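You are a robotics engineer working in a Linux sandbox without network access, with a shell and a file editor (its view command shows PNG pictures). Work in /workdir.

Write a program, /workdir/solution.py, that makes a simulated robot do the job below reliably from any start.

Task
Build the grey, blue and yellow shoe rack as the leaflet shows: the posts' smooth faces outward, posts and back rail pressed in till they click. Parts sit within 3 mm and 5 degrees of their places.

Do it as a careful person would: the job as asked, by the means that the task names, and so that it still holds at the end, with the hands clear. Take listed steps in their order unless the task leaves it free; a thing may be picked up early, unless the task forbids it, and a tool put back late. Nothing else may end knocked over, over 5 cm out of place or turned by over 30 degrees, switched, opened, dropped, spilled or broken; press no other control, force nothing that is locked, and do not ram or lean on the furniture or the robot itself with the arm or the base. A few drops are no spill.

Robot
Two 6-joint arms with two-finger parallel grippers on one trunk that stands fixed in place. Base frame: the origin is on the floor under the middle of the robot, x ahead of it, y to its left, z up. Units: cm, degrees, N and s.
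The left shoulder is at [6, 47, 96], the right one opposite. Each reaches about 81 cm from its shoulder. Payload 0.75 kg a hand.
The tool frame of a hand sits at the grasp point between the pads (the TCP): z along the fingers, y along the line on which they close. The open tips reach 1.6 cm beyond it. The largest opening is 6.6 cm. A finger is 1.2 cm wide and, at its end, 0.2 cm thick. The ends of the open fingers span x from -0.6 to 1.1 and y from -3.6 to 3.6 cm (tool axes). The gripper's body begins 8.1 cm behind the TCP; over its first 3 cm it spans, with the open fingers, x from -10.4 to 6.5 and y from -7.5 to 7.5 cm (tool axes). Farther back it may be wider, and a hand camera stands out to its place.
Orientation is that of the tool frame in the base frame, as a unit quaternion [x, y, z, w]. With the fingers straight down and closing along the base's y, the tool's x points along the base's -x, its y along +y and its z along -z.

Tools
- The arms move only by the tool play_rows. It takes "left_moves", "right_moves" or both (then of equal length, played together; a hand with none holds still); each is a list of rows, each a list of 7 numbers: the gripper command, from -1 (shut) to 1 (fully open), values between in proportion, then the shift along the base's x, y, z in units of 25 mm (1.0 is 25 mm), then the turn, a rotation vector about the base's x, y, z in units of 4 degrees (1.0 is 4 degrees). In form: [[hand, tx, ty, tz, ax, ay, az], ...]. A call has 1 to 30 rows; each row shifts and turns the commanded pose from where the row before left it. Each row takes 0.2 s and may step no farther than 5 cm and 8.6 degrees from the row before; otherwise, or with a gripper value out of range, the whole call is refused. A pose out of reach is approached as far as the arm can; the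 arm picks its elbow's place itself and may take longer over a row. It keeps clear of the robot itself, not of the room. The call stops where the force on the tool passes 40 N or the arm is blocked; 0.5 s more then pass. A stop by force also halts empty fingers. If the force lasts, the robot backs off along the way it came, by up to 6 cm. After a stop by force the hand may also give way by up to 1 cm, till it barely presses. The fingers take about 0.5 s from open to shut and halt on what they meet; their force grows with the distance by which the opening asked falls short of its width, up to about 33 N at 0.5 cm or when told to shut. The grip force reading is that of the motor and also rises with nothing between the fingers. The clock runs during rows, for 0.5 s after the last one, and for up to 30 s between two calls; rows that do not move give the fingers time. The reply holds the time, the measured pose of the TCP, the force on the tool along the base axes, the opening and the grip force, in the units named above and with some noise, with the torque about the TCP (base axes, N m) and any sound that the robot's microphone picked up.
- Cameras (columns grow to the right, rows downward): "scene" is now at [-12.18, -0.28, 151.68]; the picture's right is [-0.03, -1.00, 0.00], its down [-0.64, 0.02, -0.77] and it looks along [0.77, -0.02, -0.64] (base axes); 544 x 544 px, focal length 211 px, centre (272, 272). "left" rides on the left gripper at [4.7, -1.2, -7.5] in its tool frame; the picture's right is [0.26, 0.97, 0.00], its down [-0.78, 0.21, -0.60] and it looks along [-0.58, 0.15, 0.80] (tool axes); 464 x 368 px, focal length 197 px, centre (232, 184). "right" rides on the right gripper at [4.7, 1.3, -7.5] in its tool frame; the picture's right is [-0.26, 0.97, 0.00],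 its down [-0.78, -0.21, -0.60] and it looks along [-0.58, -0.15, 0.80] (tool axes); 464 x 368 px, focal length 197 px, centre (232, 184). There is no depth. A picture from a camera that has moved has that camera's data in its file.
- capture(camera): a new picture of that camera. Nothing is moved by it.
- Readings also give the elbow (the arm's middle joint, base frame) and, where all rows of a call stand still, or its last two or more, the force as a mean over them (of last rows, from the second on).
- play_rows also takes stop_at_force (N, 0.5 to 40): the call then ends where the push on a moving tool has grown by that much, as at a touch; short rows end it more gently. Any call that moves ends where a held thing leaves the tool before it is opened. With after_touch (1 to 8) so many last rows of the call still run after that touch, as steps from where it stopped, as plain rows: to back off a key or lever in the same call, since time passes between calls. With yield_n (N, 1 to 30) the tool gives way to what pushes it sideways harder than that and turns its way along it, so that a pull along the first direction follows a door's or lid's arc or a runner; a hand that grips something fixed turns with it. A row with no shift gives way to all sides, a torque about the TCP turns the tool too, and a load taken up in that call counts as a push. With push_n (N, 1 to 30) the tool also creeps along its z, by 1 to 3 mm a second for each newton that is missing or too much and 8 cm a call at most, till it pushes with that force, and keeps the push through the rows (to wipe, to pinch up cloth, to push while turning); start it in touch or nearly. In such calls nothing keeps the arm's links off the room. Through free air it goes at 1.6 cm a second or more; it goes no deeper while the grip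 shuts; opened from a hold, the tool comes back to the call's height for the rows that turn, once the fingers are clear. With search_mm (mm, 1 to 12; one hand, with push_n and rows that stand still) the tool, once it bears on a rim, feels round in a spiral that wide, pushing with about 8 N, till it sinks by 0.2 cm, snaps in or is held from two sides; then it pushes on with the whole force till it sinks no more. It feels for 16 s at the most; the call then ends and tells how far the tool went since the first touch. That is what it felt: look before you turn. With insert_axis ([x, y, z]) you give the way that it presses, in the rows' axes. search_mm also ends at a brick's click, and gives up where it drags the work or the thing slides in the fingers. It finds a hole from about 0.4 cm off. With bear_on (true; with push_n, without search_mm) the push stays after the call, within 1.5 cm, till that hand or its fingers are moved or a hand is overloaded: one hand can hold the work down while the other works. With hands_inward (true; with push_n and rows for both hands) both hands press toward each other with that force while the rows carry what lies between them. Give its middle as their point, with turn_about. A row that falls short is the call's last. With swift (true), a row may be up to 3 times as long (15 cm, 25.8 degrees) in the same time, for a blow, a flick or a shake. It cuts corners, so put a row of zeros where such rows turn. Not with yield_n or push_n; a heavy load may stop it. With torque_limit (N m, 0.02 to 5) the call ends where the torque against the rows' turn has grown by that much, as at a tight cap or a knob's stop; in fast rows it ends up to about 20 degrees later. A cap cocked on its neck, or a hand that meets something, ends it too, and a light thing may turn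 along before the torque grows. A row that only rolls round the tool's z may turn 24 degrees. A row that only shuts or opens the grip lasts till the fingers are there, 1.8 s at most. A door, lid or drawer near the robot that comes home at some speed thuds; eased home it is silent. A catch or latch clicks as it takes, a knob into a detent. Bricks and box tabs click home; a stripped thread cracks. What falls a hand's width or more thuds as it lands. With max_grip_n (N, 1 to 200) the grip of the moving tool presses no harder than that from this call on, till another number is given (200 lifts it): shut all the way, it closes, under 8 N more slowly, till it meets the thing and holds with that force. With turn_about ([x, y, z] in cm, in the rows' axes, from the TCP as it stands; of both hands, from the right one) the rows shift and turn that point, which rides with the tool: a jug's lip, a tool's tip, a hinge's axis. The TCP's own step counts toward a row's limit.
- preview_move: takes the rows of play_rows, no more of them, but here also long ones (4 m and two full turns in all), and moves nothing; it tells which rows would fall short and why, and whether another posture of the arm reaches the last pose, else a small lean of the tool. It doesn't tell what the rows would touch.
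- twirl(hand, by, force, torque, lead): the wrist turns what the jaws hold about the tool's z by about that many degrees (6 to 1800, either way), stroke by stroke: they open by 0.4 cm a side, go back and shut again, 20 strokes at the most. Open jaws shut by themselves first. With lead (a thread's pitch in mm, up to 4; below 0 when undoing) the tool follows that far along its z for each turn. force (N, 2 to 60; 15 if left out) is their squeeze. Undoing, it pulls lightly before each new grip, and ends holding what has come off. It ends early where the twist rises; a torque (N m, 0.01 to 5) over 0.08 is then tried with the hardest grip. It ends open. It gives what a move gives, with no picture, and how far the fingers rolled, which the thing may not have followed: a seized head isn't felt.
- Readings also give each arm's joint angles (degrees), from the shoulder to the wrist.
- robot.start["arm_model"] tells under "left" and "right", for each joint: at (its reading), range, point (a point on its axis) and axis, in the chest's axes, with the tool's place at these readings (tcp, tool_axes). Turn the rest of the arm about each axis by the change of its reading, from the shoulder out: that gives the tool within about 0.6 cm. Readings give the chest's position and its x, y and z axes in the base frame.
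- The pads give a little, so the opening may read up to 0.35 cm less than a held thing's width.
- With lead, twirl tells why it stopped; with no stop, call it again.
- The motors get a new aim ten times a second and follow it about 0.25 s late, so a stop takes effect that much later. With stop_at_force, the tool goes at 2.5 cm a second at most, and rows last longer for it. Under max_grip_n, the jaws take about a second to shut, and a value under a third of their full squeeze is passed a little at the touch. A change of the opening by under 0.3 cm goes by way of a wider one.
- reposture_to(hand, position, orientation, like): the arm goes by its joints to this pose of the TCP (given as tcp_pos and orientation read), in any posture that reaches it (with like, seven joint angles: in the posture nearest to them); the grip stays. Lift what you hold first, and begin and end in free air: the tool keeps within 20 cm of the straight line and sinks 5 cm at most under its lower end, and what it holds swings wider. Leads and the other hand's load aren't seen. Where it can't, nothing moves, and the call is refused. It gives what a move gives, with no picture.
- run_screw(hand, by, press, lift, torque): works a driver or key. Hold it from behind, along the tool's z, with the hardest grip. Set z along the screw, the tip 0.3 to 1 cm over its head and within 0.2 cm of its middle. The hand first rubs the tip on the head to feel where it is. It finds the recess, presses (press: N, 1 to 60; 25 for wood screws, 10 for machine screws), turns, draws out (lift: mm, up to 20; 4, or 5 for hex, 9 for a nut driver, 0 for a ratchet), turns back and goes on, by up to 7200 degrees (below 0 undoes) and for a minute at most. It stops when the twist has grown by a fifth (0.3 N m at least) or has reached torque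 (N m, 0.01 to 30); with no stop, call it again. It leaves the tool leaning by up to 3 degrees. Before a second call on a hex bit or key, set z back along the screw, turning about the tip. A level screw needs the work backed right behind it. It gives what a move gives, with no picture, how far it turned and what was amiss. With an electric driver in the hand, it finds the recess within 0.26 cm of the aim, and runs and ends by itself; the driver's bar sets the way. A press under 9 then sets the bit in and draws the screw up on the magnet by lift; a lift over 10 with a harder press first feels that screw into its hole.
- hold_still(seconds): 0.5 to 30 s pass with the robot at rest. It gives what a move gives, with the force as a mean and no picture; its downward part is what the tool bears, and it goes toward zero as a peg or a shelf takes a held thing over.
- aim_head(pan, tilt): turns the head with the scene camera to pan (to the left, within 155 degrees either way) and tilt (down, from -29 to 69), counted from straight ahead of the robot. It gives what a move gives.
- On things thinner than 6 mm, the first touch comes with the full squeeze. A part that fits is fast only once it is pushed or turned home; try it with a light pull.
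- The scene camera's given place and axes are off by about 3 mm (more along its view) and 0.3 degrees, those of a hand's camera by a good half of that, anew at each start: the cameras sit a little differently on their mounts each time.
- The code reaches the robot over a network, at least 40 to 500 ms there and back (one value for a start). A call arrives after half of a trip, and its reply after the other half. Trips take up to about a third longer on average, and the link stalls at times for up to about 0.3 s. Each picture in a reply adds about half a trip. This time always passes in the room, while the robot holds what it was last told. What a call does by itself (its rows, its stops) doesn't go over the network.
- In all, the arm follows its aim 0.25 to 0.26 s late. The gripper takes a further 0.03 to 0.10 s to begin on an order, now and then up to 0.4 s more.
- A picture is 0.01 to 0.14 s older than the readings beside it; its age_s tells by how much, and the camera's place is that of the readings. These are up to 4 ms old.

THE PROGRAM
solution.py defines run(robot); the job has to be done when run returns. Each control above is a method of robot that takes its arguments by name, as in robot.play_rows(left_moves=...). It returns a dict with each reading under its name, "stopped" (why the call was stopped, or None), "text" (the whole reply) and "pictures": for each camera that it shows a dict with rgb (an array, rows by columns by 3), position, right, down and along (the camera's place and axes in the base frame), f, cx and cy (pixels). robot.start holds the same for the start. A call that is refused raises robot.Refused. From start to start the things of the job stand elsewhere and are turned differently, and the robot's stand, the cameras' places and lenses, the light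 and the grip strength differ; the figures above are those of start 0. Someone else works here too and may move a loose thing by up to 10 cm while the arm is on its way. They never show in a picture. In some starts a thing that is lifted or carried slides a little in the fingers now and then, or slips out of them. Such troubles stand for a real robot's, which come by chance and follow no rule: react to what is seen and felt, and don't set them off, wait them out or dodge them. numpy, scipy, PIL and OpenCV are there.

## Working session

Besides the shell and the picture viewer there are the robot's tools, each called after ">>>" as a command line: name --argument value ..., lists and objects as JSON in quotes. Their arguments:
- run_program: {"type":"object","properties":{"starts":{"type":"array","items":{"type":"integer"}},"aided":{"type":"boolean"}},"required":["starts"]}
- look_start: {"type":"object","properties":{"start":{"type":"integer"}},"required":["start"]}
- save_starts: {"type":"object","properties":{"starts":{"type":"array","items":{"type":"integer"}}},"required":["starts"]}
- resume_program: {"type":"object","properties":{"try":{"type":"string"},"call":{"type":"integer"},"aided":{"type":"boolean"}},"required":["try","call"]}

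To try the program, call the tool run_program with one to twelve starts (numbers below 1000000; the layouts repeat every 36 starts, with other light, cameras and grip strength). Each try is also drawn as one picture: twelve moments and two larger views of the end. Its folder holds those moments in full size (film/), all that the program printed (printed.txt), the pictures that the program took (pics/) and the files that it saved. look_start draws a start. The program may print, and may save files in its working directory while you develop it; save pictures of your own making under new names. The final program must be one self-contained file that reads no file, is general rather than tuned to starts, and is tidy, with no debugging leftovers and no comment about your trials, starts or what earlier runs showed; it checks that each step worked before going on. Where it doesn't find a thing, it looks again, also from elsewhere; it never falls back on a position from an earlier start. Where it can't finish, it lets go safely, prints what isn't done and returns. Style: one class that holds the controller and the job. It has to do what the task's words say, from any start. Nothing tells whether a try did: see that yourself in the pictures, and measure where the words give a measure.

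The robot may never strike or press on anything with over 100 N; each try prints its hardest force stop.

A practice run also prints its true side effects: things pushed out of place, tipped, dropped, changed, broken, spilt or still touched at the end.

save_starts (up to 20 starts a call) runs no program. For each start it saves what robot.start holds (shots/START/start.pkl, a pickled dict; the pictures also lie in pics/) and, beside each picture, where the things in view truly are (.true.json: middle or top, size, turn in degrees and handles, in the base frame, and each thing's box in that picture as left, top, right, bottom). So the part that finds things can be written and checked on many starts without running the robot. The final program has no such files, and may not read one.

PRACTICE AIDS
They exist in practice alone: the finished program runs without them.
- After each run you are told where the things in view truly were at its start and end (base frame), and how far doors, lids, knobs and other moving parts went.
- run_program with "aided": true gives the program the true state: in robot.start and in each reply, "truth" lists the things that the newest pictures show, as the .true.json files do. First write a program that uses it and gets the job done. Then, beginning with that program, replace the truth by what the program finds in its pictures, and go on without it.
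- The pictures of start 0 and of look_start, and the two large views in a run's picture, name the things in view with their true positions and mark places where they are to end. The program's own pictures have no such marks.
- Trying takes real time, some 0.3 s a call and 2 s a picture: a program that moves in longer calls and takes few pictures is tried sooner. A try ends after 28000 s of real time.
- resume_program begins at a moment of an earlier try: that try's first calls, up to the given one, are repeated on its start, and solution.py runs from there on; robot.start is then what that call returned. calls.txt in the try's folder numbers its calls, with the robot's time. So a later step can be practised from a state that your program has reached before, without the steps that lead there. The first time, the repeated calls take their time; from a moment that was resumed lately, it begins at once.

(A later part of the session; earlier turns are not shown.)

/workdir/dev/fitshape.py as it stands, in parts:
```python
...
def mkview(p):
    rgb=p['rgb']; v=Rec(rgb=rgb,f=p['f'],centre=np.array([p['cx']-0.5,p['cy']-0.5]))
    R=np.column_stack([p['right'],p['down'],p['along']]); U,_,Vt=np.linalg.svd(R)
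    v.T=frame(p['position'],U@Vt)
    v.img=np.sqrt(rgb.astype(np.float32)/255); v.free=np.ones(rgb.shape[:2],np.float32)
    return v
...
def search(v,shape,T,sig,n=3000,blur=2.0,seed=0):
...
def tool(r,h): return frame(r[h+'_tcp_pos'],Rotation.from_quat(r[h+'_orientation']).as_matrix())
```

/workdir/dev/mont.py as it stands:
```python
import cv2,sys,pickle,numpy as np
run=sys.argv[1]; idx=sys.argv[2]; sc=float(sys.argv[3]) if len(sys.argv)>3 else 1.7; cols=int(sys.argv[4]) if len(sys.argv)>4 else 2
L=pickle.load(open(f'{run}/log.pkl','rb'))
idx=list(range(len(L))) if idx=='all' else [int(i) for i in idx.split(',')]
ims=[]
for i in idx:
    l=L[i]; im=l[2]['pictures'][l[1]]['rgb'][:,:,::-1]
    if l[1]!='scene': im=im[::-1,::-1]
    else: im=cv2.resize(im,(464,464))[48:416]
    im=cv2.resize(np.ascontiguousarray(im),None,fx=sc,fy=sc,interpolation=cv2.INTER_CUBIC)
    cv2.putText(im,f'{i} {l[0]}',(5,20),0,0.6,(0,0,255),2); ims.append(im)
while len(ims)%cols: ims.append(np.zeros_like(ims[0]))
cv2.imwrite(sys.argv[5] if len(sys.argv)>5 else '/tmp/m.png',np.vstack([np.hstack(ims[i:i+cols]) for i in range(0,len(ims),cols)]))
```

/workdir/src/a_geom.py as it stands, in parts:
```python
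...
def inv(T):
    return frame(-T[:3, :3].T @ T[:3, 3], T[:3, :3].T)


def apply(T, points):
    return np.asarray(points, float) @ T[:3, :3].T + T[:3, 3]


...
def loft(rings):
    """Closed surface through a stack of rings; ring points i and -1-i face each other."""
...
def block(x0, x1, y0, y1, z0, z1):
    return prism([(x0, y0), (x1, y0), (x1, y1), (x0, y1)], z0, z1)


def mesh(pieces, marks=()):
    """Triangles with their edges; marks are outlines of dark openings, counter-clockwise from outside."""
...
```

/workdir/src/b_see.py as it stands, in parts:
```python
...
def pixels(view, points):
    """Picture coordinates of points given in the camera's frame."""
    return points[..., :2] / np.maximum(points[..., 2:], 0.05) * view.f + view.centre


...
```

>>> run_program --starts '[34,0,1,2,3,4,5,7,8,9,10,11]' --aided true

```text
start 34: the program ran to its end; ended at 70 s after 60 calls; force stops 0; side effects: none; picture: runs/013_start34/film.png
truly, at the start (base frame, cm): grey rack shelf middle [44.1, 5.2, 75.7], turned -92.0 degrees; grey corner post middle [31.2, -14.8, 83.1], turned -92.0 degrees; grey corner post middle [30.9, -23.8, 83.1], turned -92.0 degrees; grey side post middle [34.0, 27.0, 83.1], turned -92.0 degrees; grey side post middle [34.4, 36.0, 83.1], turned -92.0 degrees; blue rack shelf middle [41.3, 45.8, 88.0], turned -2.0 degrees; blue corner post middle [42.2, -15.2, 83.1], turned -92.0 degrees; blue corner post middle [33.4, -30.2, 76.8], turned 88.0 degrees; blue side post middle [45.0, 26.5, 83.1], turned -92.0 degrees; blue side post middle [45.4, 35.5, 83.1], turned -92.0 degrees; yellow rack shelf middle [38.0, -35.1, 88.0], turned -2.0 degrees; yellow back rail middle [52.7, -21.7, 77.9], turned -92.0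 degrees; rack parts board middle [43.6, 5.2, 76.9], turned -92.0 degrees
truly, at the end (base frame, cm): grey rack shelf middle [44.1, 5.2, 75.7], turned -92.0 degrees; grey corner post middle [31.2, -14.8, 83.1], turned -92.0 degrees; grey corner post middle [30.9, -23.8, 83.1], turned -92.0 degrees; grey side post middle [34.0, 27.0, 83.1], turned -92.0 degrees; grey side post middle [34.4, 36.0, 83.1], turned -92.0 degrees; blue rack shelf middle [41.3, 45.8, 88.0], turned -2.0 degrees; blue corner post middle [42.2, -15.2, 83.1], turned -92.0 degrees; blue corner post middle [33.4, -30.2, 76.8], turned 88.0 degrees; blue side post middle [45.0, 26.5, 83.1], turned -92.0 degrees; blue side post middle [45.4, 35.5, 83.1], turned -92.0 degrees; yellow rack shelf middle [38.0, -35.1, 88.0], turned -2.0 degrees; yellow back rail middle [52.7, -21.7, 77.9], turned -92.0 degrees; rack parts board middle [43.6, 5.2, 76.9], turned -92.0 degrees
grip left 6.64 0.0
grip left 0.04 17.9
grip left 0.04 17.9
grip left 0.8 0.0
grip left 2.01 0.1
grip left 3.3 0.0
grip left 4.61 0.0
grip left 6.58 0.1

start 0: the program ran to its end; ended at 29 s after 17 calls; force stops 0; side effects: none; picture: runs/013_start0/film.png
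truly, at the start (base frame, cm): grey rack shelf middle [47.4, 1.4, 75.7], turned -99.0 degrees; grey corner post middle [44.3, -15.8, 76.8], turned -80.0 degrees; grey corner post middle [41.3, -31.1, 83.1], turned -90.0 degrees; grey side post middle [42.4, 19.7, 83.1], turned -90.0 degrees; grey side post middle [42.4, 28.7, 83.1], turned -90.0 degrees; blue rack shelf middle [48.8, 38.8, 88.0], turned 0.0 degrees; blue corner post middle [63.0, -13.9, 75.5], turned 119.0 degrees; blue corner post middle [52.3, -31.1, 83.1], turned -90.0 degrees; blue side post middle [53.4, 19.7, 83.1], turned -90.0 degrees; blue side post middle [53.4, 28.7, 83.1], turned -90.0 degrees; yellow rack shelf middle [48.9, -42.2, 88.0], turned 0.0 degrees; yellow back rail middle [49.0, -53.1, 77.0], turned -6.0 degrees; rack parts board middle [52.9, -1.6, 76.9], turned -90.0 degrees
truly, at the end (base frame, cm): grey rack shelf middle [47.4, 1.4, 75.7], turned -99.0 degrees; grey corner post middle [44.3, -15.8, 76.8], turned -80.0 degrees; grey corner post middle [41.3, -31.1, 83.1], turned -90.0 degrees; grey side post middle [42.4, 19.7, 83.1], turned -90.0 degrees; grey side post middle [42.4, 28.7, 83.1], turned -90.0 degrees; blue rack shelf middle [48.8, 38.8, 88.0], turned 0.0 degrees; blue corner post middle [63.0, -13.9, 75.5], turned 119.0 degrees; blue corner post middle [52.3, -31.1, 83.1], turned -90.0 degrees; blue side post middle [53.4, 19.7, 83.1], turned -90.0 degrees; blue side post middle [53.4, 28.7, 83.1], turned -90.0 degrees; yellow rack shelf middle [48.9, -42.2, 88.0], turned 0.0 degrees; yellow back rail middle [49.0, -53.1, 77.0], turned -6.0 degrees; rack parts board middle [52.9, -1.6, 76.9], turned -90.0 degrees

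start 1: the program ran to its end; ended at 23 s after 17 calls; force stops 0; side effects: none; picture: runs/013_start1/film.png
truly, at the start (base frame, cm): grey rack shelf middle [47.5, 8.0, 75.7], turned 91.0 degrees; grey corner post middle [39.0, -17.5, 83.1], turned -89.0 degrees; grey corner post middle [39.0, -33.0, 76.8], turned 95.0 degrees; grey side post middle [40.0, 24.4, 83.1], turned -90.0 degrees; grey side post middle [40.0, 33.4, 83.1], turned -90.0 degrees; blue rack shelf middle [46.5, 43.5, 88.0], turned 0.0 degrees; blue corner post middle [40.1, -12.2, 76.8], turned 101.0 degrees; blue corner post middle [49.9, -26.4, 83.1], turned -90.0 degrees; blue side post middle [51.0, 24.4, 83.1], turned -90.0 degrees; blue side post middle [51.0, 33.4, 83.1], turned -90.0 degrees; yellow rack shelf middle [46.5, -37.5, 88.0], turned 0.0 degrees; yellow back rail middle [74.0, -18.6, 77.0], turned 84.0 degrees; rack parts board middle [50.5, 3.0, 76.9], turned -90.0 degrees; green football shirt middle [44.6, 59.7, 77.0], its own corners (two of the hem, then the upper outer ends) [[41.1, 60.8, 74.1], [42.1, 66.6, 74.2], [40.2, 62.9, 76.3], [48.1, 59.7, 74.1]], the middle of its top edge [48.0, 66.0, 74.2], 21% lying open
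truly, at the end (base frame, cm): grey rack shelf middle [47.5, 8.0, 75.7], turned 91.0 degrees; grey corner post middle [39.0, -17.5, 83.1], turned -89.0 degrees; grey corner post middle [39.0, -33.0, 76.8], turned 95.0 degrees; grey side post middle [40.0, 24.4, 83.1], turned -90.0 degrees; grey side post middle [40.0, 33.4, 83.1], turned -90.0 degrees; blue rack shelf middle [46.5, 43.5, 88.0], turned 0.0 degrees; blue corner post middle [40.1, -12.2, 76.8], turned 101.0 degrees; blue corner post middle [49.9, -26.4, 83.1], turned -90.0 degrees; blue side post middle [51.0, 24.4, 83.1], turned -90.0 degrees; blue side post middle [51.0, 33.4, 83.1], turned -90.0 degrees; yellow rack shelf middle [46.5, -37.5, 88.0], turned 0.0 degrees; yellow back rail middle [74.0, -18.6, 77.0], turned 84.0 degrees; rack parts board middle [50.5, 3.0, 76.9], turned -90.0 degrees

start 2: the program ran to its end; ended at 24 s after 17 calls; force stops 0; side effects: none; picture: runs/013_start2/film.png
truly, at the start (base frame, cm): grey rack shelf middle [50.6, -4.6, 75.7], turned -91.0 degrees; grey corner post middle [38.1, -24.7, 83.1], turned -91.0 degrees; grey side post middle [40.1, 17.0, 83.1], turned -91.0 degrees; grey side post middle [40.3, 26.0, 83.1], turned -91.0 degrees; blue rack shelf middle [47.0, 36.0, 88.0], turned -1.0 degrees; blue corner post middle [49.1, -25.0, 83.1], turned -91.0 degrees; blue corner post middle [38.2, -40.6, 76.8], turned 97.0 degrees; blue side post middle [51.1, 16.8, 83.1], turned -91.0 degrees; blue side post middle [51.3, 25.8, 83.1], turned -91.0 degrees; yellow rack shelf middle [45.2, -44.9, 88.0], turned -1.0 degrees; yellow back rail middle [59.7, -31.3, 77.9], turned -91.0 degrees; green football shirt middle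 [44.6, 49.7, 77.0], its own corners (two of the hem, then the upper outer ends) [[41.1, 50.8, 74.1], [42.1, 56.6, 74.2], [40.2, 52.9, 76.3], [48.1, 49.7, 74.1]], the middle of its top edge [48.0, 56.0, 74.2], 21% lying open; rack parts board middle [50.1, -4.5, 76.9], turned -91.0 degrees
truly, at the end (base frame, cm): grey rack shelf middle [50.6, -4.6, 75.7], turned -91.0 degrees; grey corner post middle [38.1, -24.7, 83.1], turned -91.0 degrees; grey corner post middle [53.7, -52.1, 76.3], turned -58.0 degrees; grey side post middle [40.1, 17.0, 83.1], turned -91.0 degrees; grey side post middle [40.3, 26.0, 83.1], turned -91.0 degrees; blue rack shelf middle [47.0, 36.0, 88.0], turned -1.0 degrees; blue corner post middle [49.1, -25.0, 83.1], turned -91.0 degrees; blue corner post middle [38.2, -40.6, 76.8], turned 97.0 degrees; blue side post middle [51.1, 16.8, 83.1], turned -91.0 degrees; blue side post middle [51.3, 25.8, 83.1], turned -91.0 degrees; yellow rack shelf middle [45.2, -44.9, 88.0], turned -1.0 degrees; yellow back rail middle [59.7, -31.3, 77.9], turned -91.0 degrees; rack parts board middle [50.1, -4.5, 76.9], turned -91.0 degrees

start 3: the program ran to its end; ended at 22 s after 17 calls; force stops 0; side effects: none; picture: runs/013_start3/film.png
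truly, at the start (base frame, cm): grey rack shelf middle [45.0, -10.0, 75.7], turned 84.0 degrees; grey corner post middle [34.1, -32.2, 83.1], turned -89.0 degrees; grey corner post middle [34.3, -41.2, 83.1], turned -89.0 degrees; grey side post middle [34.1, 9.6, 83.1], turned -89.0 degrees; grey side post middle [33.9, 18.6, 83.1], turned -89.0 degrees; blue rack shelf middle [40.2, 28.9, 88.0], turned 1.0 degrees; blue corner post middle [45.1, -32.0, 83.1], turned -89.0 degrees; blue corner post middle [45.3, -41.0, 83.1], turned -89.0 degrees; blue side post middle [45.1, 9.9, 83.1], turned -89.0 degrees; blue side post middle [44.9, 18.9, 83.1], turned -89.0 degrees; yellow rack shelf middle [42.1, -52.1, 88.0], turned 1.0 degrees; yellow back rail middle [55.9, -37.8, 77.9], turned -89.0 degrees; rack parts board middle [45.1, -11.5, 76.9], turned -89.0 degrees; green football shirt middle [39.6, 44.7, 77.0], its own corners (two of the hem, then the upper outer ends) [[36.1, 45.8, 74.1], [37.1, 51.6, 74.2], [35.2, 47.9, 76.3], [43.1, 44.7, 74.1]], the middle of its top edge [43.0, 51.1, 74.2], 21% lying open
truly, at the end (base frame, cm): grey rack shelf middle [45.0, -10.0, 75.7], turned 84.0 degrees; grey corner post middle [34.1, -32.2, 83.1], turned -89.0 degrees; grey corner post middle [34.3, -41.2, 83.1], turned -89.0 degrees; grey side post middle [34.1, 9.6, 83.1], turned -89.0 degrees; grey side post middle [33.9, 18.6, 83.1], turned -89.0 degrees; blue rack shelf middle [40.2, 28.9, 88.0], turned 1.0 degrees; blue corner post middle [45.1, -32.0, 83.1], turned -89.0 degrees; blue corner post middle [45.3, -41.0, 83.1], turned -89.0 degrees; blue side post middle [45.1, 9.9, 83.1], turned -89.0 degrees; blue side post middle [44.9, 18.9, 83.1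], turned -89.0 degrees; yellow rack shelf middle [42.1, -52.1, 88.0], turned 1.0 degrees; yellow back rail middle [55.9, -37.8, 77.9], turned -89.0 degrees; rack parts board middle [45.1, -11.5, 76.9], turned -89.0 degrees

start 4: the program ran to its end; ended at 27 s after 17 calls; force stops 0; side effects: none; picture: runs/013_start4/film.png
truly, at the start (base frame, cm): grey rack shelf middle [52.6, 6.0, 75.7], turned -86.0 degrees; grey corner post middle [41.1, -11.3, 76.8], turned -84.0 degrees; grey corner post middle [38.9, -25.6, 83.1], turned -91.0 degrees; grey side post middle [41.1, 25.2, 83.1], turned -91.0 degrees; grey side post middle [41.3, 34.2, 83.1], turned -91.0 degrees; blue rack shelf middle [48.0, 44.1, 88.0], turned -1.0 degrees; blue corner post middle [50.1, -16.9, 83.1], turned -91.0 degrees; blue corner post middle [40.3, -19.4, 78.5], turned 36.0 degrees; blue side post middle [52.1, 24.9, 83.1], turned -91.0 degrees; blue side post middle [52.3, 33.9, 83.1], turned -91.0 degrees; yellow rack shelf middle [46.2, -36.8, 88.0], turned -1.0 degrees; yellow back rail middle [60.7, -23.2, 77.9], turned -91.0 degrees; green football shirt middle [44.6, 59.7, 77.0], its own corners (two of the hem, then the upper outer ends) [[41.1, 60.8, 74.1], [42.1, 66.6, 74.2], [40.2, 62.9, 76.3], [48.1, 59.7, 74.1]], the middle of its top edge [48.0, 66.0, 74.2], 21% lying open; rack parts board middle [51.1, 3.6, 76.9], turned -91.0 degrees
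truly, at the end (base frame, cm): grey rack shelf middle [52.6, 6.0, 75.7], turned -86.0 degrees; grey corner post middle [41.1, -11.3, 76.8], turned -84.0 degrees; grey corner post middle [38.9, -25.6, 83.1], turned -91.0 degrees; grey side post middle [41.1, 25.2, 83.1], turned -91.0 degrees; grey side post middle [41.3, 34.2, 83.1], turned -91.0 degrees; blue rack shelf middle [48.0, 44.1, 88.0], turned -1.0 degrees; blue corner post middle [50.1, -16.9, 83.1], turned -91.0 degrees; blue corner post middle [40.3, -19.4, 78.5], turned 36.0 degrees; blue side post middle [52.1, 24.9, 83.1], turned -91.0 degrees; blue side post middle [52.3, 33.9, 83.1], turned -91.0 degrees; yellow rack shelf middle [46.2, -36.8, 88.0], turned -1.0 degrees; yellow back rail middle [60.7, -23.2, 77.9], turned -91.0 degrees; rack parts board middle [51.1, 3.6, 76.9], turned -91.0 degrees

start 5: the program ran to its end; ended at 20 s after 17 calls; force stops 0; side effects: none; picture: runs/013_start5/film.png
truly, at the start (base frame, cm): grey rack shelf middle [45.5, 4.9, 75.7], turned -85.0 degrees; grey corner post middle [33.9, -17.4, 83.1], turned -90.0 degrees; grey corner post middle [33.9, -26.4, 83.1], turned -90.0 degrees; grey side post middle [35.0, 24.4, 83.1], turned -90.0 degrees; grey side post middle [35.0, 33.4, 83.1], turned -90.0 degrees; blue rack shelf middle [41.5, 43.5, 88.0], turned 0.0 degrees; blue corner post middle [44.9, -17.4, 83.1], turned -90.0 degrees; blue corner post middle [43.9, -33.3, 82.9], turned -128.0 degrees; blue side post middle [46.0, 24.4, 83.1], turned -90.0 degrees; blue side post middle [46.0, 33.4, 83.1], turned -90.0 degrees; yellow rack shelf middle [41.5, -37.5, 88.0], turned 0.0 degrees; yellow back rail middle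 [61.7, -30.2, 76.7], turned 89.0 degrees; rack parts board middle [45.5, 3.0, 76.9], turned -90.0 degrees; green football shirt middle [39.6, 59.7, 77.0], its own corners (two of the hem, then the upper outer ends) [[36.1, 60.8, 74.1], [37.1, 66.6, 74.2], [35.2, 62.9, 76.3], [43.1, 59.7, 74.1]], the middle of its top edge [43.0, 66.0, 74.2], 21% lying open; shoe rack leaflet middle [78.3, 28.9, 87.3], turned -90.0 degrees
truly, at the end (base frame, cm): grey rack shelf middle [45.5, 4.9, 75.7], turned -85.0 degrees; grey corner post middle [33.9, -17.4, 83.1], turned -90.0 degrees; grey corner post middle [33.9, -26.4, 83.1], turned -90.0 degrees; grey side post middle [35.0, 24.4, 83.1], turned -90.0 degrees; grey side post middle [35.0, 33.4, 83.1], turned -90.0 degrees; blue rack shelf middle [41.5, 43.5, 88.0], turned 0.0 degrees; blue corner post middle [44.9, -17.4, 83.1], turned -90.0 degrees; blue corner post middle [43.9, -33.3, 82.9], turned -128.0 degrees; blue side post middle [46.0, 24.4, 83.1], turned -90.0 degrees; blue side post middle [46.0, 33.4, 83.1], turned -90.0 degrees; yellow rack shelf middle [41.5, -37.5, 88.0], turned 0.0 degrees; yellow back rail middle [61.7, -30.2, 76.7], turned 89.0 degrees; rack parts board middle [45.5, 3.0, 76.9], turned -90.0 degrees

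start 7: the program ran to its end; ended at 25 s after 17 calls; force stops 0; side effects: none; picture: runs/013_start7/film.png
truly, at the start (base frame, cm): grey rack shelf middle [46.0, -7.0, 75.7], turned -90.0 degrees; grey corner post middle [62.6, -25.4, 78.0], turned -136.0 degrees; grey corner post middle [33.9, -36.4, 83.1], turned -90.0 degrees; grey side post middle [35.0, 14.4, 83.1], turned -90.0 degrees; grey side post middle [35.0, 23.4, 83.1], turned -90.0 degrees; blue rack shelf middle [41.5, 33.5, 88.0], turned 0.0 degrees; blue corner post middle [44.9, -27.4, 83.1], turned -90.0 degrees; blue corner post middle [44.9, -36.4, 83.1], turned -90.0 degrees; blue side post middle [46.0, 14.4, 83.1], turned -90.0 degrees; blue side post middle [46.0, 23.4, 83.1], turned -90.0 degrees; yellow rack shelf middle [41.5, -47.5, 88.0], turned 0.0 degrees; yellow back rail middle [70.5, -24.7, 77.0], turned 114.0 degrees; rack parts board middle [45.5, -7.0, 76.9], turned -90.0 degrees
truly, at the end (base frame, cm): grey rack shelf middle [46.0, -7.0, 75.7], turned -90.0 degrees; grey corner post middle [62.6, -25.4, 78.0], turned -136.0 degrees; grey corner post middle [33.9, -36.4, 83.1], turned -90.0 degrees; grey side post middle [35.0, 14.4, 83.1], turned -90.0 degrees; grey side post middle [35.0, 23.4, 83.1], turned -90.0 degrees; blue rack shelf middle [41.5, 33.5, 88.0], turned 0.0 degrees; blue corner post middle [44.9, -27.4, 83.1], turned -90.0 degrees; blue corner post middle [44.9, -36.4, 83.1], turned -90.0 degrees; blue side post middle [46.0, 14.4, 83.1], turned -90.0 degrees; blue side post middle [46.0, 23.4, 83.1], turned -90.0 degrees; yellow rack shelf middle [41.5, -47.5, 88.0], turned 0.0 degrees; yellow back rail middle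 [70.5, -24.7, 77.0], turned 114.0 degrees; rack parts board middle [45.5, -7.0, 76.9], turned -90.0 degrees

start 8: the program ran to its end; ended at 21 s after 17 calls; force stops 0; side effects: none; picture: runs/013_start8/film.png
truly, at the start (base frame, cm): grey rack shelf middle [46.6, 2.6, 75.7], turned -87.0 degrees; grey corner post middle [39.5, -10.3, 78.5], turned -4.0 degrees; grey corner post middle [36.2, -36.3, 76.9], turned -89.0 degrees; grey side post middle [35.8, 20.8, 83.1], turned -91.0 degrees; grey side post middle [36.0, 29.8, 83.1], turned -91.0 degrees; blue rack shelf middle [42.7, 39.8, 88.0], turned -1.0 degrees; blue corner post middle [46.2, -9.1, 78.5], turned 5.0 degrees; blue corner post middle [44.5, -30.2, 83.1], turned -91.0 degrees; blue side post middle [46.8, 20.5, 83.1], turned -91.0 degrees; blue side post middle [47.0, 29.5, 83.1], turned -91.0 degrees; yellow rack shelf middle [40.8, -41.2, 88.0], turned -1.0 degrees; yellow back rail middle [52.6, -25.7, 77.9], turned 82.0 degrees; rack parts board middle [45.8, -0.8, 76.9], turned -91.0 degrees; green football shirt middle [39.6, 54.7, 77.0], its own corners (two of the hem, then the upper outer ends) [[36.1, 55.8, 74.1], [37.1, 61.6, 74.2], [35.2, 57.9, 76.3], [43.1, 54.7, 74.1]], the middle of its top edge [43.0, 61.0, 74.2], 21% lying open
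truly, at the end (base frame, cm): grey rack shelf middle [46.6, 2.6, 75.7], turned -87.0 degrees; grey corner post middle [39.5, -10.3, 78.5], turned -4.0 degrees; grey corner post middle [36.2, -36.3, 76.9], turned -89.0 degrees; grey side post middle [35.8, 20.8, 83.1], turned -91.0 degrees; grey side post middle [36.0, 29.8, 83.1], turned -91.0 degrees; blue rack shelf middle [42.7, 39.8, 88.0], turned -1.0 degrees; blue corner post middle [46.2, -9.1, 78.5], turned 5.0 degrees; blue corner post middle [44.5, -30.2, 83.1], turned -91.0 degrees; blue side post middle [46.8, 20.5, 83.1], turned -91.0 degrees; blue side post middle [47.0, 29.5, 83.1], turned -91.0 degrees; yellow rack shelf middle [40.8, -41.2, 88.0], turned -1.0 degrees; yellow back rail middle [52.6, -25.7, 77.9], turned 82.0 degrees; rack parts board middle [45.8, -0.8, 76.9], turned -91.0 degrees

start 9: the program ran to its end; ended at 26 s after 17 calls; force stops 0; side effects: none; picture: runs/013_start9/film.png
truly, at the start (base frame, cm): grey rack shelf middle [40.8, -6.2, 75.7], turned 178.0 degrees; grey corner post middle [35.6, -25.6, 83.1], turned -91.0 degrees; grey corner post middle [35.4, -34.6, 83.1], turned -91.0 degrees; grey side post middle [37.7, 16.1, 83.1], turned -91.0 degrees; grey side post middle [38.0, 25.1, 83.1], turned -91.0 degrees; blue rack shelf middle [44.7, 35.1, 88.0], turned -1.0 degrees; blue corner post middle [48.0, -27.7, 76.4], turned 43.0 degrees; blue corner post middle [35.7, -40.7, 76.8], turned 94.0 degrees; blue side post middle [48.7, 15.8, 83.1], turned -91.0 degrees; blue side post middle [49.0, 24.8, 83.1], turned -91.0 degrees; yellow rack shelf middle [42.6, -45.9, 88.0], turned -1.0 degrees; yellow back rail middle [67.9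, -27.3, 76.2], turned -80.0 degrees; rack parts board middle [47.7, -5.5, 76.9], turned -91.0 degrees
truly, at the end (base frame, cm): grey rack shelf middle [40.8, -6.2, 75.7], turned 178.0 degrees; grey corner post middle [35.6, -25.6, 83.1], turned -91.0 degrees; grey corner post middle [35.4, -34.6, 83.1], turned -91.0 degrees; grey side post middle [37.7, 16.1, 83.1], turned -91.0 degrees; grey side post middle [38.0, 25.1, 83.1], turned -91.0 degrees; blue rack shelf middle [44.7, 35.1, 88.0], turned -1.0 degrees; blue corner post middle [48.0, -27.7, 76.4], turned 43.0 degrees; blue corner post middle [35.7, -40.7, 76.8], turned 94.0 degrees; blue side post middle [48.7, 15.8, 83.1], turned -91.0 degrees; blue side post middle [49.0, 24.8, 83.1], turned -91.0 degrees; yellow rack shelf middle [42.6, -45.9, 88.0], turned -1.0 degrees; yellow back rail middle [67.9, -27.3, 76.2], turned -80.0 degrees; rack parts board middle [47.7, -5.5, 76.9], turned -91.0 degrees

start 10: the program ran to its end; ended at 21 s after 17 calls; force stops 0; side effects: none; picture: runs/013_start10/film.png
truly, at the start (base frame, cm): grey rack shelf middle [51.6, -2.8, 75.7], turned 91.0 degrees; grey corner post middle [46.9, -18.3, 78.1], turned 18.0 degrees; grey corner post middle [45.8, -37.4, 78.5], turned -33.0 degrees; grey side post middle [40.0, 14.4, 83.1], turned -90.0 degrees; grey side post middle [40.0, 23.4, 83.1], turned -90.0 degrees; blue rack shelf middle [46.5, 33.5, 88.0], turned 0.0 degrees; blue corner post middle [34.3, -22.9, 76.8], turned -50.0 degrees; blue corner post middle [50.0, -36.5, 83.1], turned -90.0 degrees; blue side post middle [51.0, 14.4, 83.1], turned -90.0 degrees; blue side post middle [51.0, 23.4, 83.1], turned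 -90.0 degrees; yellow rack shelf middle [46.5, -47.5, 88.0], turned 0.0 degrees; yellow back rail middle [74.3, -25.1, 77.0], turned 82.0 degrees; rack parts board middle [50.5, -7.0, 76.9], turned -90.0 degrees; green football shirt middle [44.6, 49.7, 77.0], its own corners (two of the hem, then the upper outer ends) [[41.1, 50.8, 74.1], [42.1, 56.6, 74.2], [40.2, 52.9, 76.3], [48.1, 49.7, 74.1]], the middle of its top edge [48.0, 56.0, 74.2], 21% lying open
truly, at the end (base frame, cm): grey rack shelf middle [51.6, -2.8, 75.7], turned 91.0 degrees; grey corner post middle [46.9, -18.3, 78.1], turned 18.0 degrees; grey corner post middle [45.8, -37.4, 78.5], turned -33.0 degrees; grey side post middle [40.0, 14.4, 83.1], turned -90.0 degrees; grey side post middle [40.0, 23.4, 83.1], turned -90.0 degrees; blue rack shelf middle [46.5, 33.5, 88.0], turned 0.0 degrees; blue corner post middle [34.3, -22.9, 76.8], turned -50.0 degrees; blue corner post middle [50.0, -36.5, 83.1], turned -90.0 degrees; blue side post middle [51.0, 14.4, 83.1], turned -90.0 degrees; blue side post middle [51.0, 23.4, 83.1], turned -90.0 degrees; yellow rack shelf middle [46.5, -47.5, 88.0], turned 0.0 degrees; yellow back rail middle [74.3, -25.1, 77.0], turned 82.0 degrees; rack parts board middle [50.5, -7.0, 76.9], turned -90.0 degrees

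start 11: the program ran to its end; ended at 20 s after 17 calls; force stops 0; side effects: none; picture: runs/013_start11/film.png
truly, at the start (base frame, cm): grey rack shelf middle [57.9, 15.5, 75.7], turned -177.0 degrees; grey corner post middle [42.6, 3.0, 75.1], turned -170.0 degrees; grey corner post middle [43.9, -26.2, 82.9], turned -126.0 degrees; grey side post middle [40.4, 31.2, 83.1], turned -90.0 degrees; grey side post middle [40.3, 40.2, 83.1], turned -90.0 degrees; blue rack shelf middle [46.7, 50.4, 88.0], turned 0.0 degrees; blue corner post middle [50.6, -10.5, 83.1], turned -90.0 degrees; blue corner post middle [50.6, -19.5, 83.1], turned -90.0 degrees; blue side post middle [51.4, 31.3, 83.1], turned -90.0 degrees; blue side post middle [51.3, 40.3, 83.1], turned -90.0 degrees; yellow rack shelf middle [47.3, -30.6, 88.0], turned 0.0 degrees; yellow back rail middle [72.2, -21.5, 76.2], turned -100.0 degrees; rack parts board middle [51.0, 9.9, 76.9], turned -90.0 degrees
truly, at the end (base frame, cm): grey rack shelf middle [57.9, 15.5, 75.7], turned -177.0 degrees; grey corner post middle [42.6, 3.0, 75.1], turned -170.0 degrees; grey corner post middle [43.9, -26.2, 82.9], turned -126.0 degrees; grey side post middle [40.4, 31.2, 83.1], turned -90.0 degrees; grey side post middle [40.3, 40.2, 83.1], turned -90.0 degrees; blue rack shelf middle [46.7, 50.4, 88.0], turned 0.0 degrees; blue corner post middle [50.6, -10.5, 83.1], turned -90.0 degrees; blue corner post middle [50.6, -19.5, 83.1], turned -90.0 degrees; blue side post middle [51.4, 31.3, 83.1], turned -90.0 degrees; blue side post middle [51.3, 40.3, 83.1], turned -90.0 degrees; yellow rack shelf middle [47.3, -30.6, 88.0], turned 0.0 degrees; yellow back rail middle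 [72.2, -21.5, 76.2], turned -100.0 degrees; rack parts board middle [51.0, 9.9, 76.9], turned -90.0 degrees
```

```bash
ls /workdir/runs
```

```text
003_start3
004_start5
005_start5
006_start3
007_start3
008_start3
009_start3
010_start3
010_start5
011_start34
012_start34
013_start0
013_start1
013_start10
013_start11
013_start2
013_start3
013_start34
013_start4
013_start5
013_start7
013_start8
013_start9
```

```bash
cd /workdir; python3 dev/mont.py runs/013_start34 6,8,10,12,13,14 1.3 3 /tmp/m.png; cat > dev/surv.py <<'E'
import cv2,sys,pickle,numpy as np
ims=[]
for a in sys.argv[1].split(','):
    run,i=a.split(':'); L=pickle.load(open(f'runs/{run}/log.pkl','rb')); l=L[int(i)]; im=l[2]['pictures'][l[1]]['rgb'][:,:,::-1]
    im=np.ascontiguousarray(im[::-1,::-1]) if l[1]!='scene' else cv2.resize(im[110:326,136:408],(464,368),interpolation=cv2.INTER_CUBIC)
    cv2.putText(im,a,(5,20),0,0.6,(0,0,255),2); ims.append(im)
cols=int(sys.argv[2])
while len(ims)%cols: ims.append(np.zeros_like(ims[0]))
cv2.imwrite('/tmp/m2.png',np.vstack([np.hstack(ims[i:i+cols]) for i in range(0,len(ims),cols)]))
E
python3 dev/surv.py 013_start10:0,013_start10:1,013_start10:2,013_start10:3,013_start9:0,013_start9:1,013_start9:2,013_start9:3,013_start0:0,013_start0:1,013_start0:4,013_start0:5 4
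```

```text
(no output)
```

View /tmp/m.png

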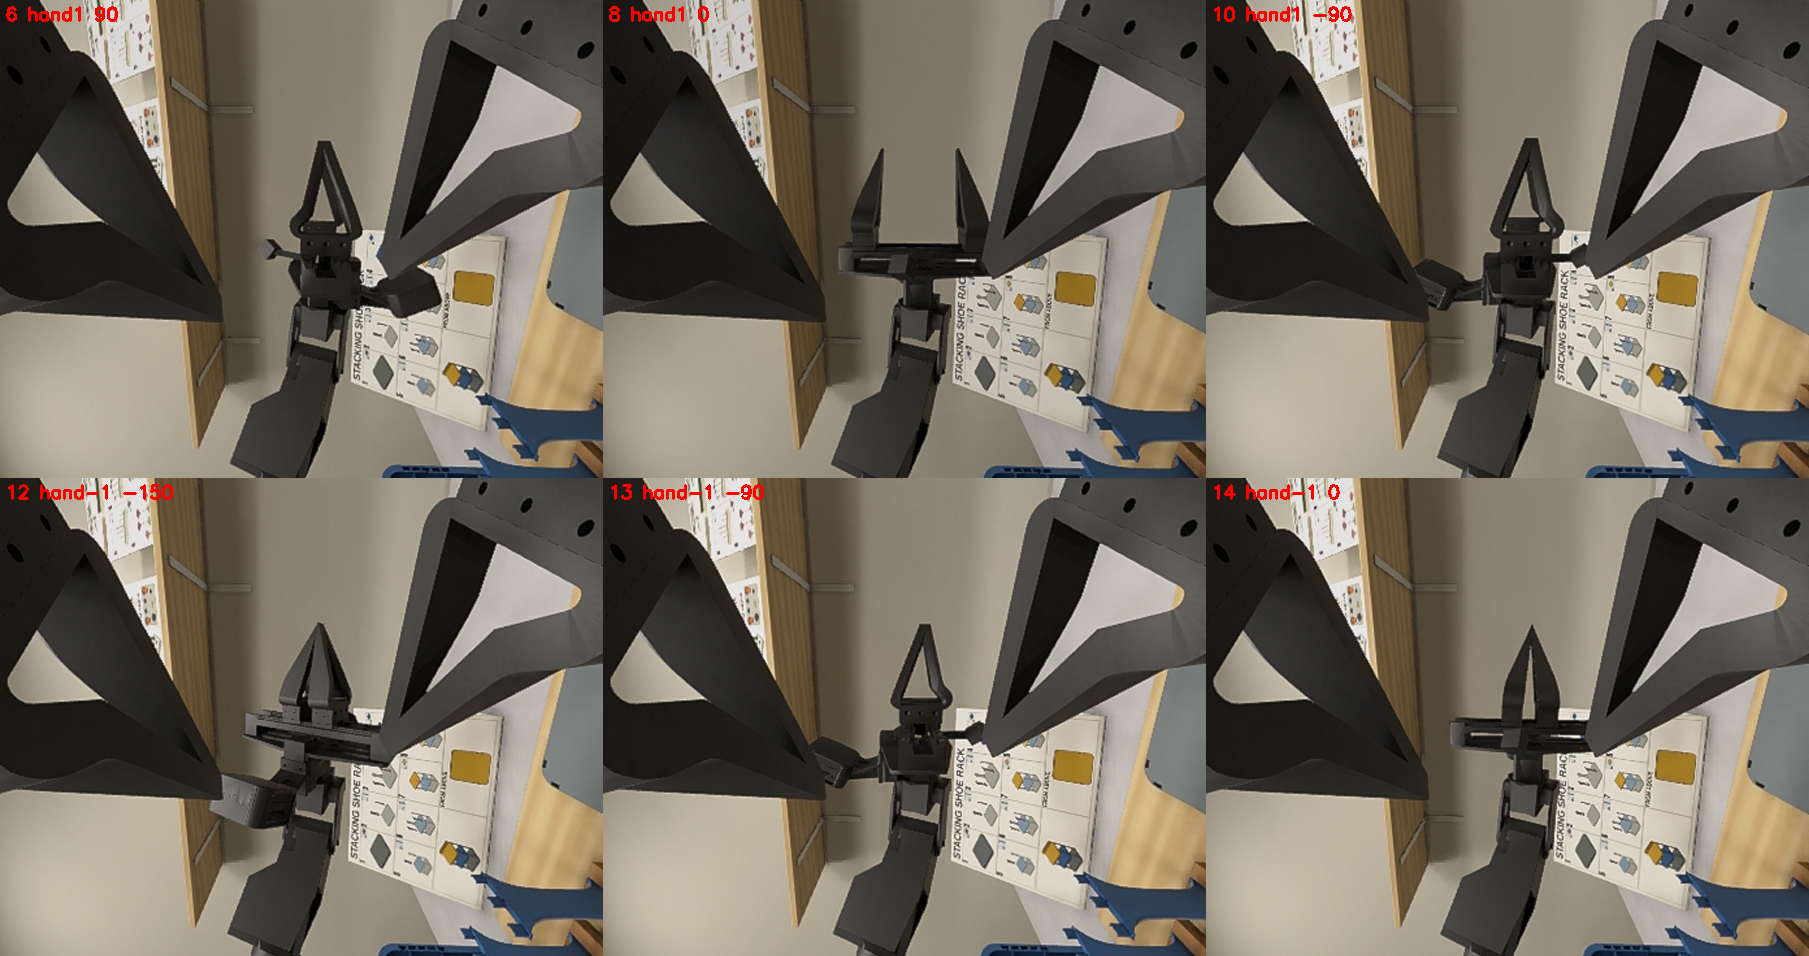

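View /tmp/m2.png

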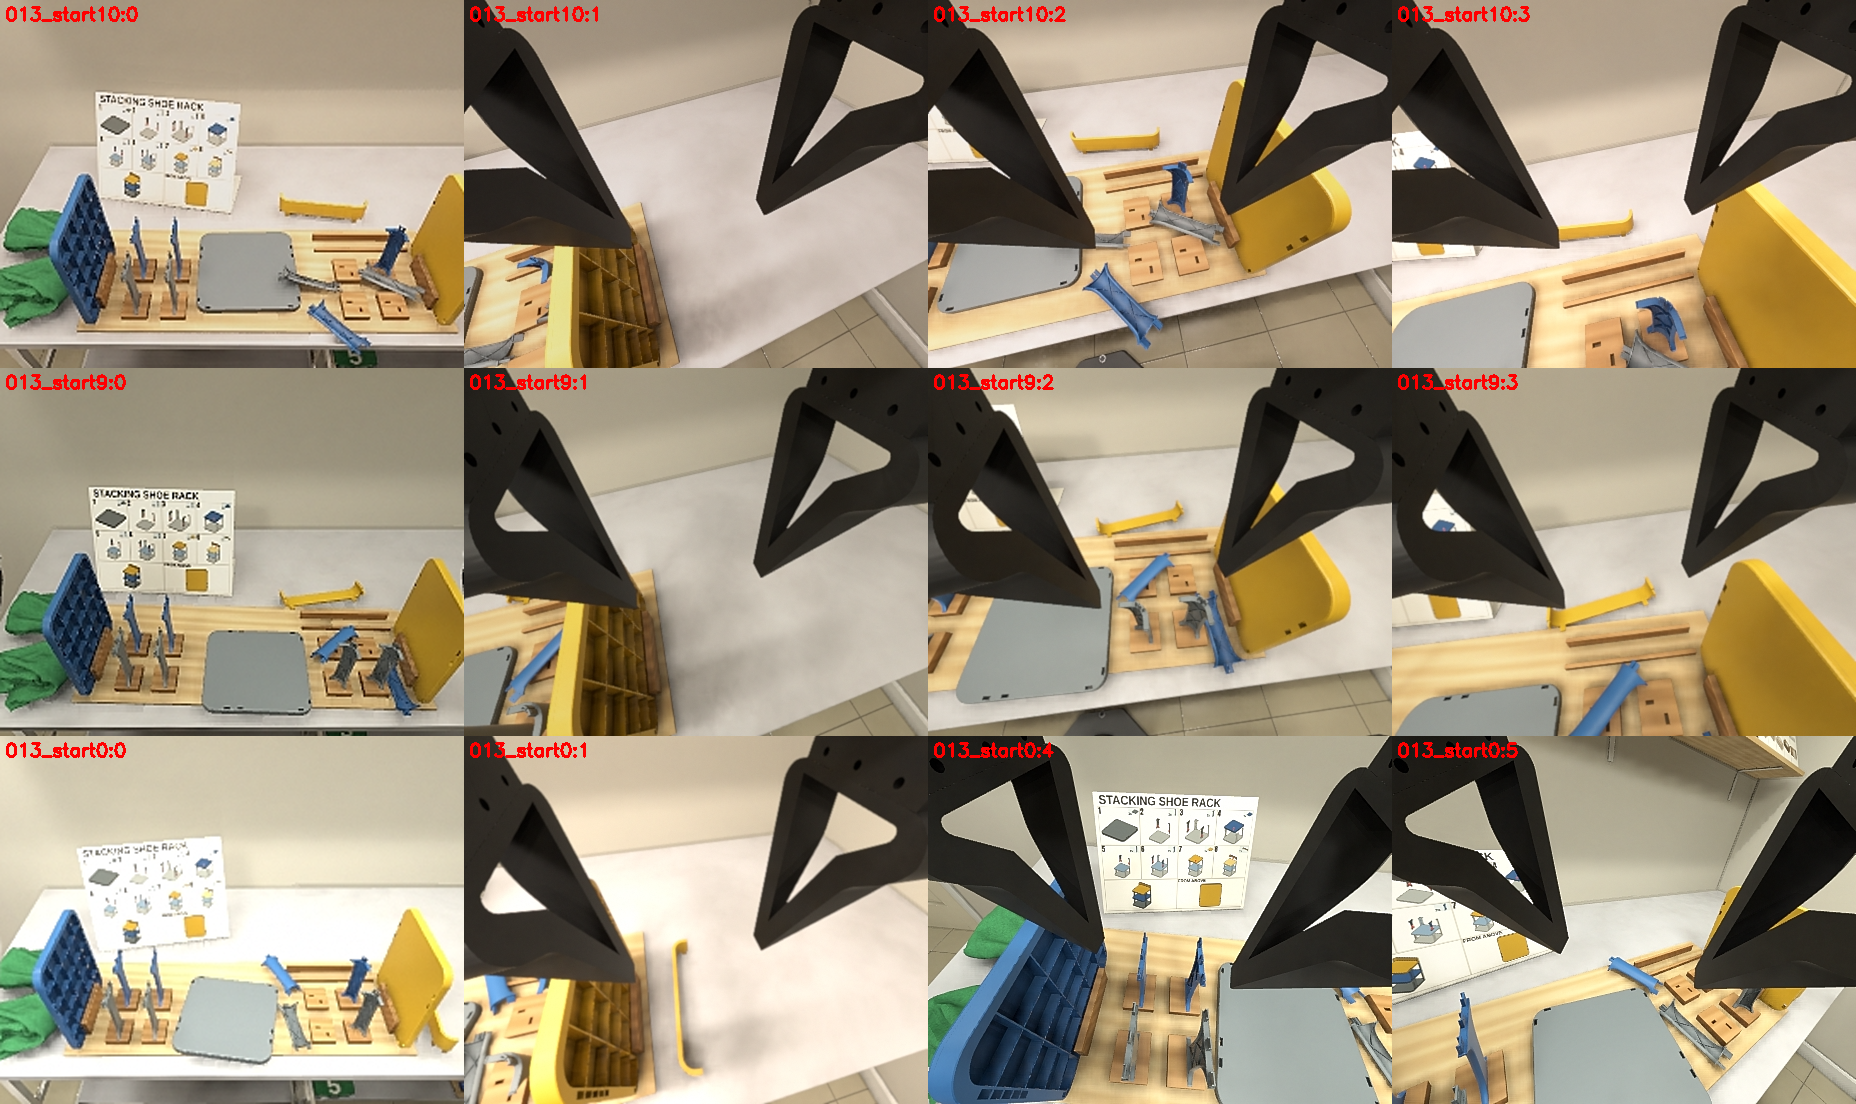

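```bash
cd /workdir; cat > /tmp/h1.py <<'E'
exec(open('dev/fitshape.py').read())
L=pickle.load(open('runs/013_start34/log.pkl','rb'))
FR=[(1.6,-0.45,0.85,0.0,0.25),(-1.0,-1.3,1.6,0.0,1.2),(-4.4,-2.6,2.8,0.1,2.3),(-5.6,-2.5,2.6,0.3,2.4),(-8.1,-1.9,1.9,0.5,2.4)]
def fingers(w):
    return [loft([[(x0,s*(w/2+y0),z),(x1,s*(w/2+y0),z),(x1,s*(w/2+y1),z),(x0,s*(w/2+y1),z)] for z,x0,x1,y0,y1 in FR]) for s in (1,-1)]
def hand(w,sg):
    return mesh(fingers(w)+[block(-2.3,2.3,-7.5,7.5,-11,-8.1),block(-3.5,3.5,-2,2,-13.5,-9),block(-11.5,-5.5,-2.3,2.3,-14,-9),block(4.3,6.5,-1.3*sg-1,-1.3*sg+1,-9.5,-7.2),block(-2.4,2.4,-2.4,2.4,-21,-13)])
ims=[]
def dr(v,shape,T,sc):
    im=cv2.resize((255*(v.rgb[:,:,::-1]/255.)**0.55).astype(np.uint8),None,fx=sc,fy=sc,interpolation=cv2.INTER_CUBIC)
    X=apply(T,shape.V)
    for (a,b),sh in zip(shape.index,shape.sharp):
        if sh and min(X[a,2],X[b,2])>0.5: cv2.line(im,*[tuple(np.round((pixels(v,X[i])+.5)*sc-.5).astype(int)) for i in (a,b)],(0,0,255),1)
    return im
for i in (6,8,10,14):
    l=L[i]; v=mkview(l[2]['pictures'][l[1]]); T=inv(v.T)@tool(l[3],'left'); S=hand(l[3]['left_width'],1)
    T=search(v,mesh(fingers(l[3]['left_width'])+[block(-2.3,2.3,-7.5,7.5,-11,-8.1)]),T,np.array([1,1,.3,1.5,1.5,1.5]),8000)
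    c=pixels(v,apply(T,[0,0,-8]))*2.4
    ims.append(cv2.getRectSubPix(dr(v,S,T,2.4),(464,520),tuple(map(float,c)))[::-1,::-1])
top=np.hstack(ims); ims=[]
for i in (16,18,19,20):
    l=L[i]; v=mkview(l[2]['pictures'][l[1]]); T=inv(v.T)@tool(l[3],'left')
    ims.append(dr(v,mesh(fingers(l[3]['left_width'])),T,1)[::-1,::-1])
cv2.imwrite('/tmp/m.png',np.vstack([top,np.hstack(ims)]))
E
python3 /tmp/h1.py
```

```text
(no output)
```

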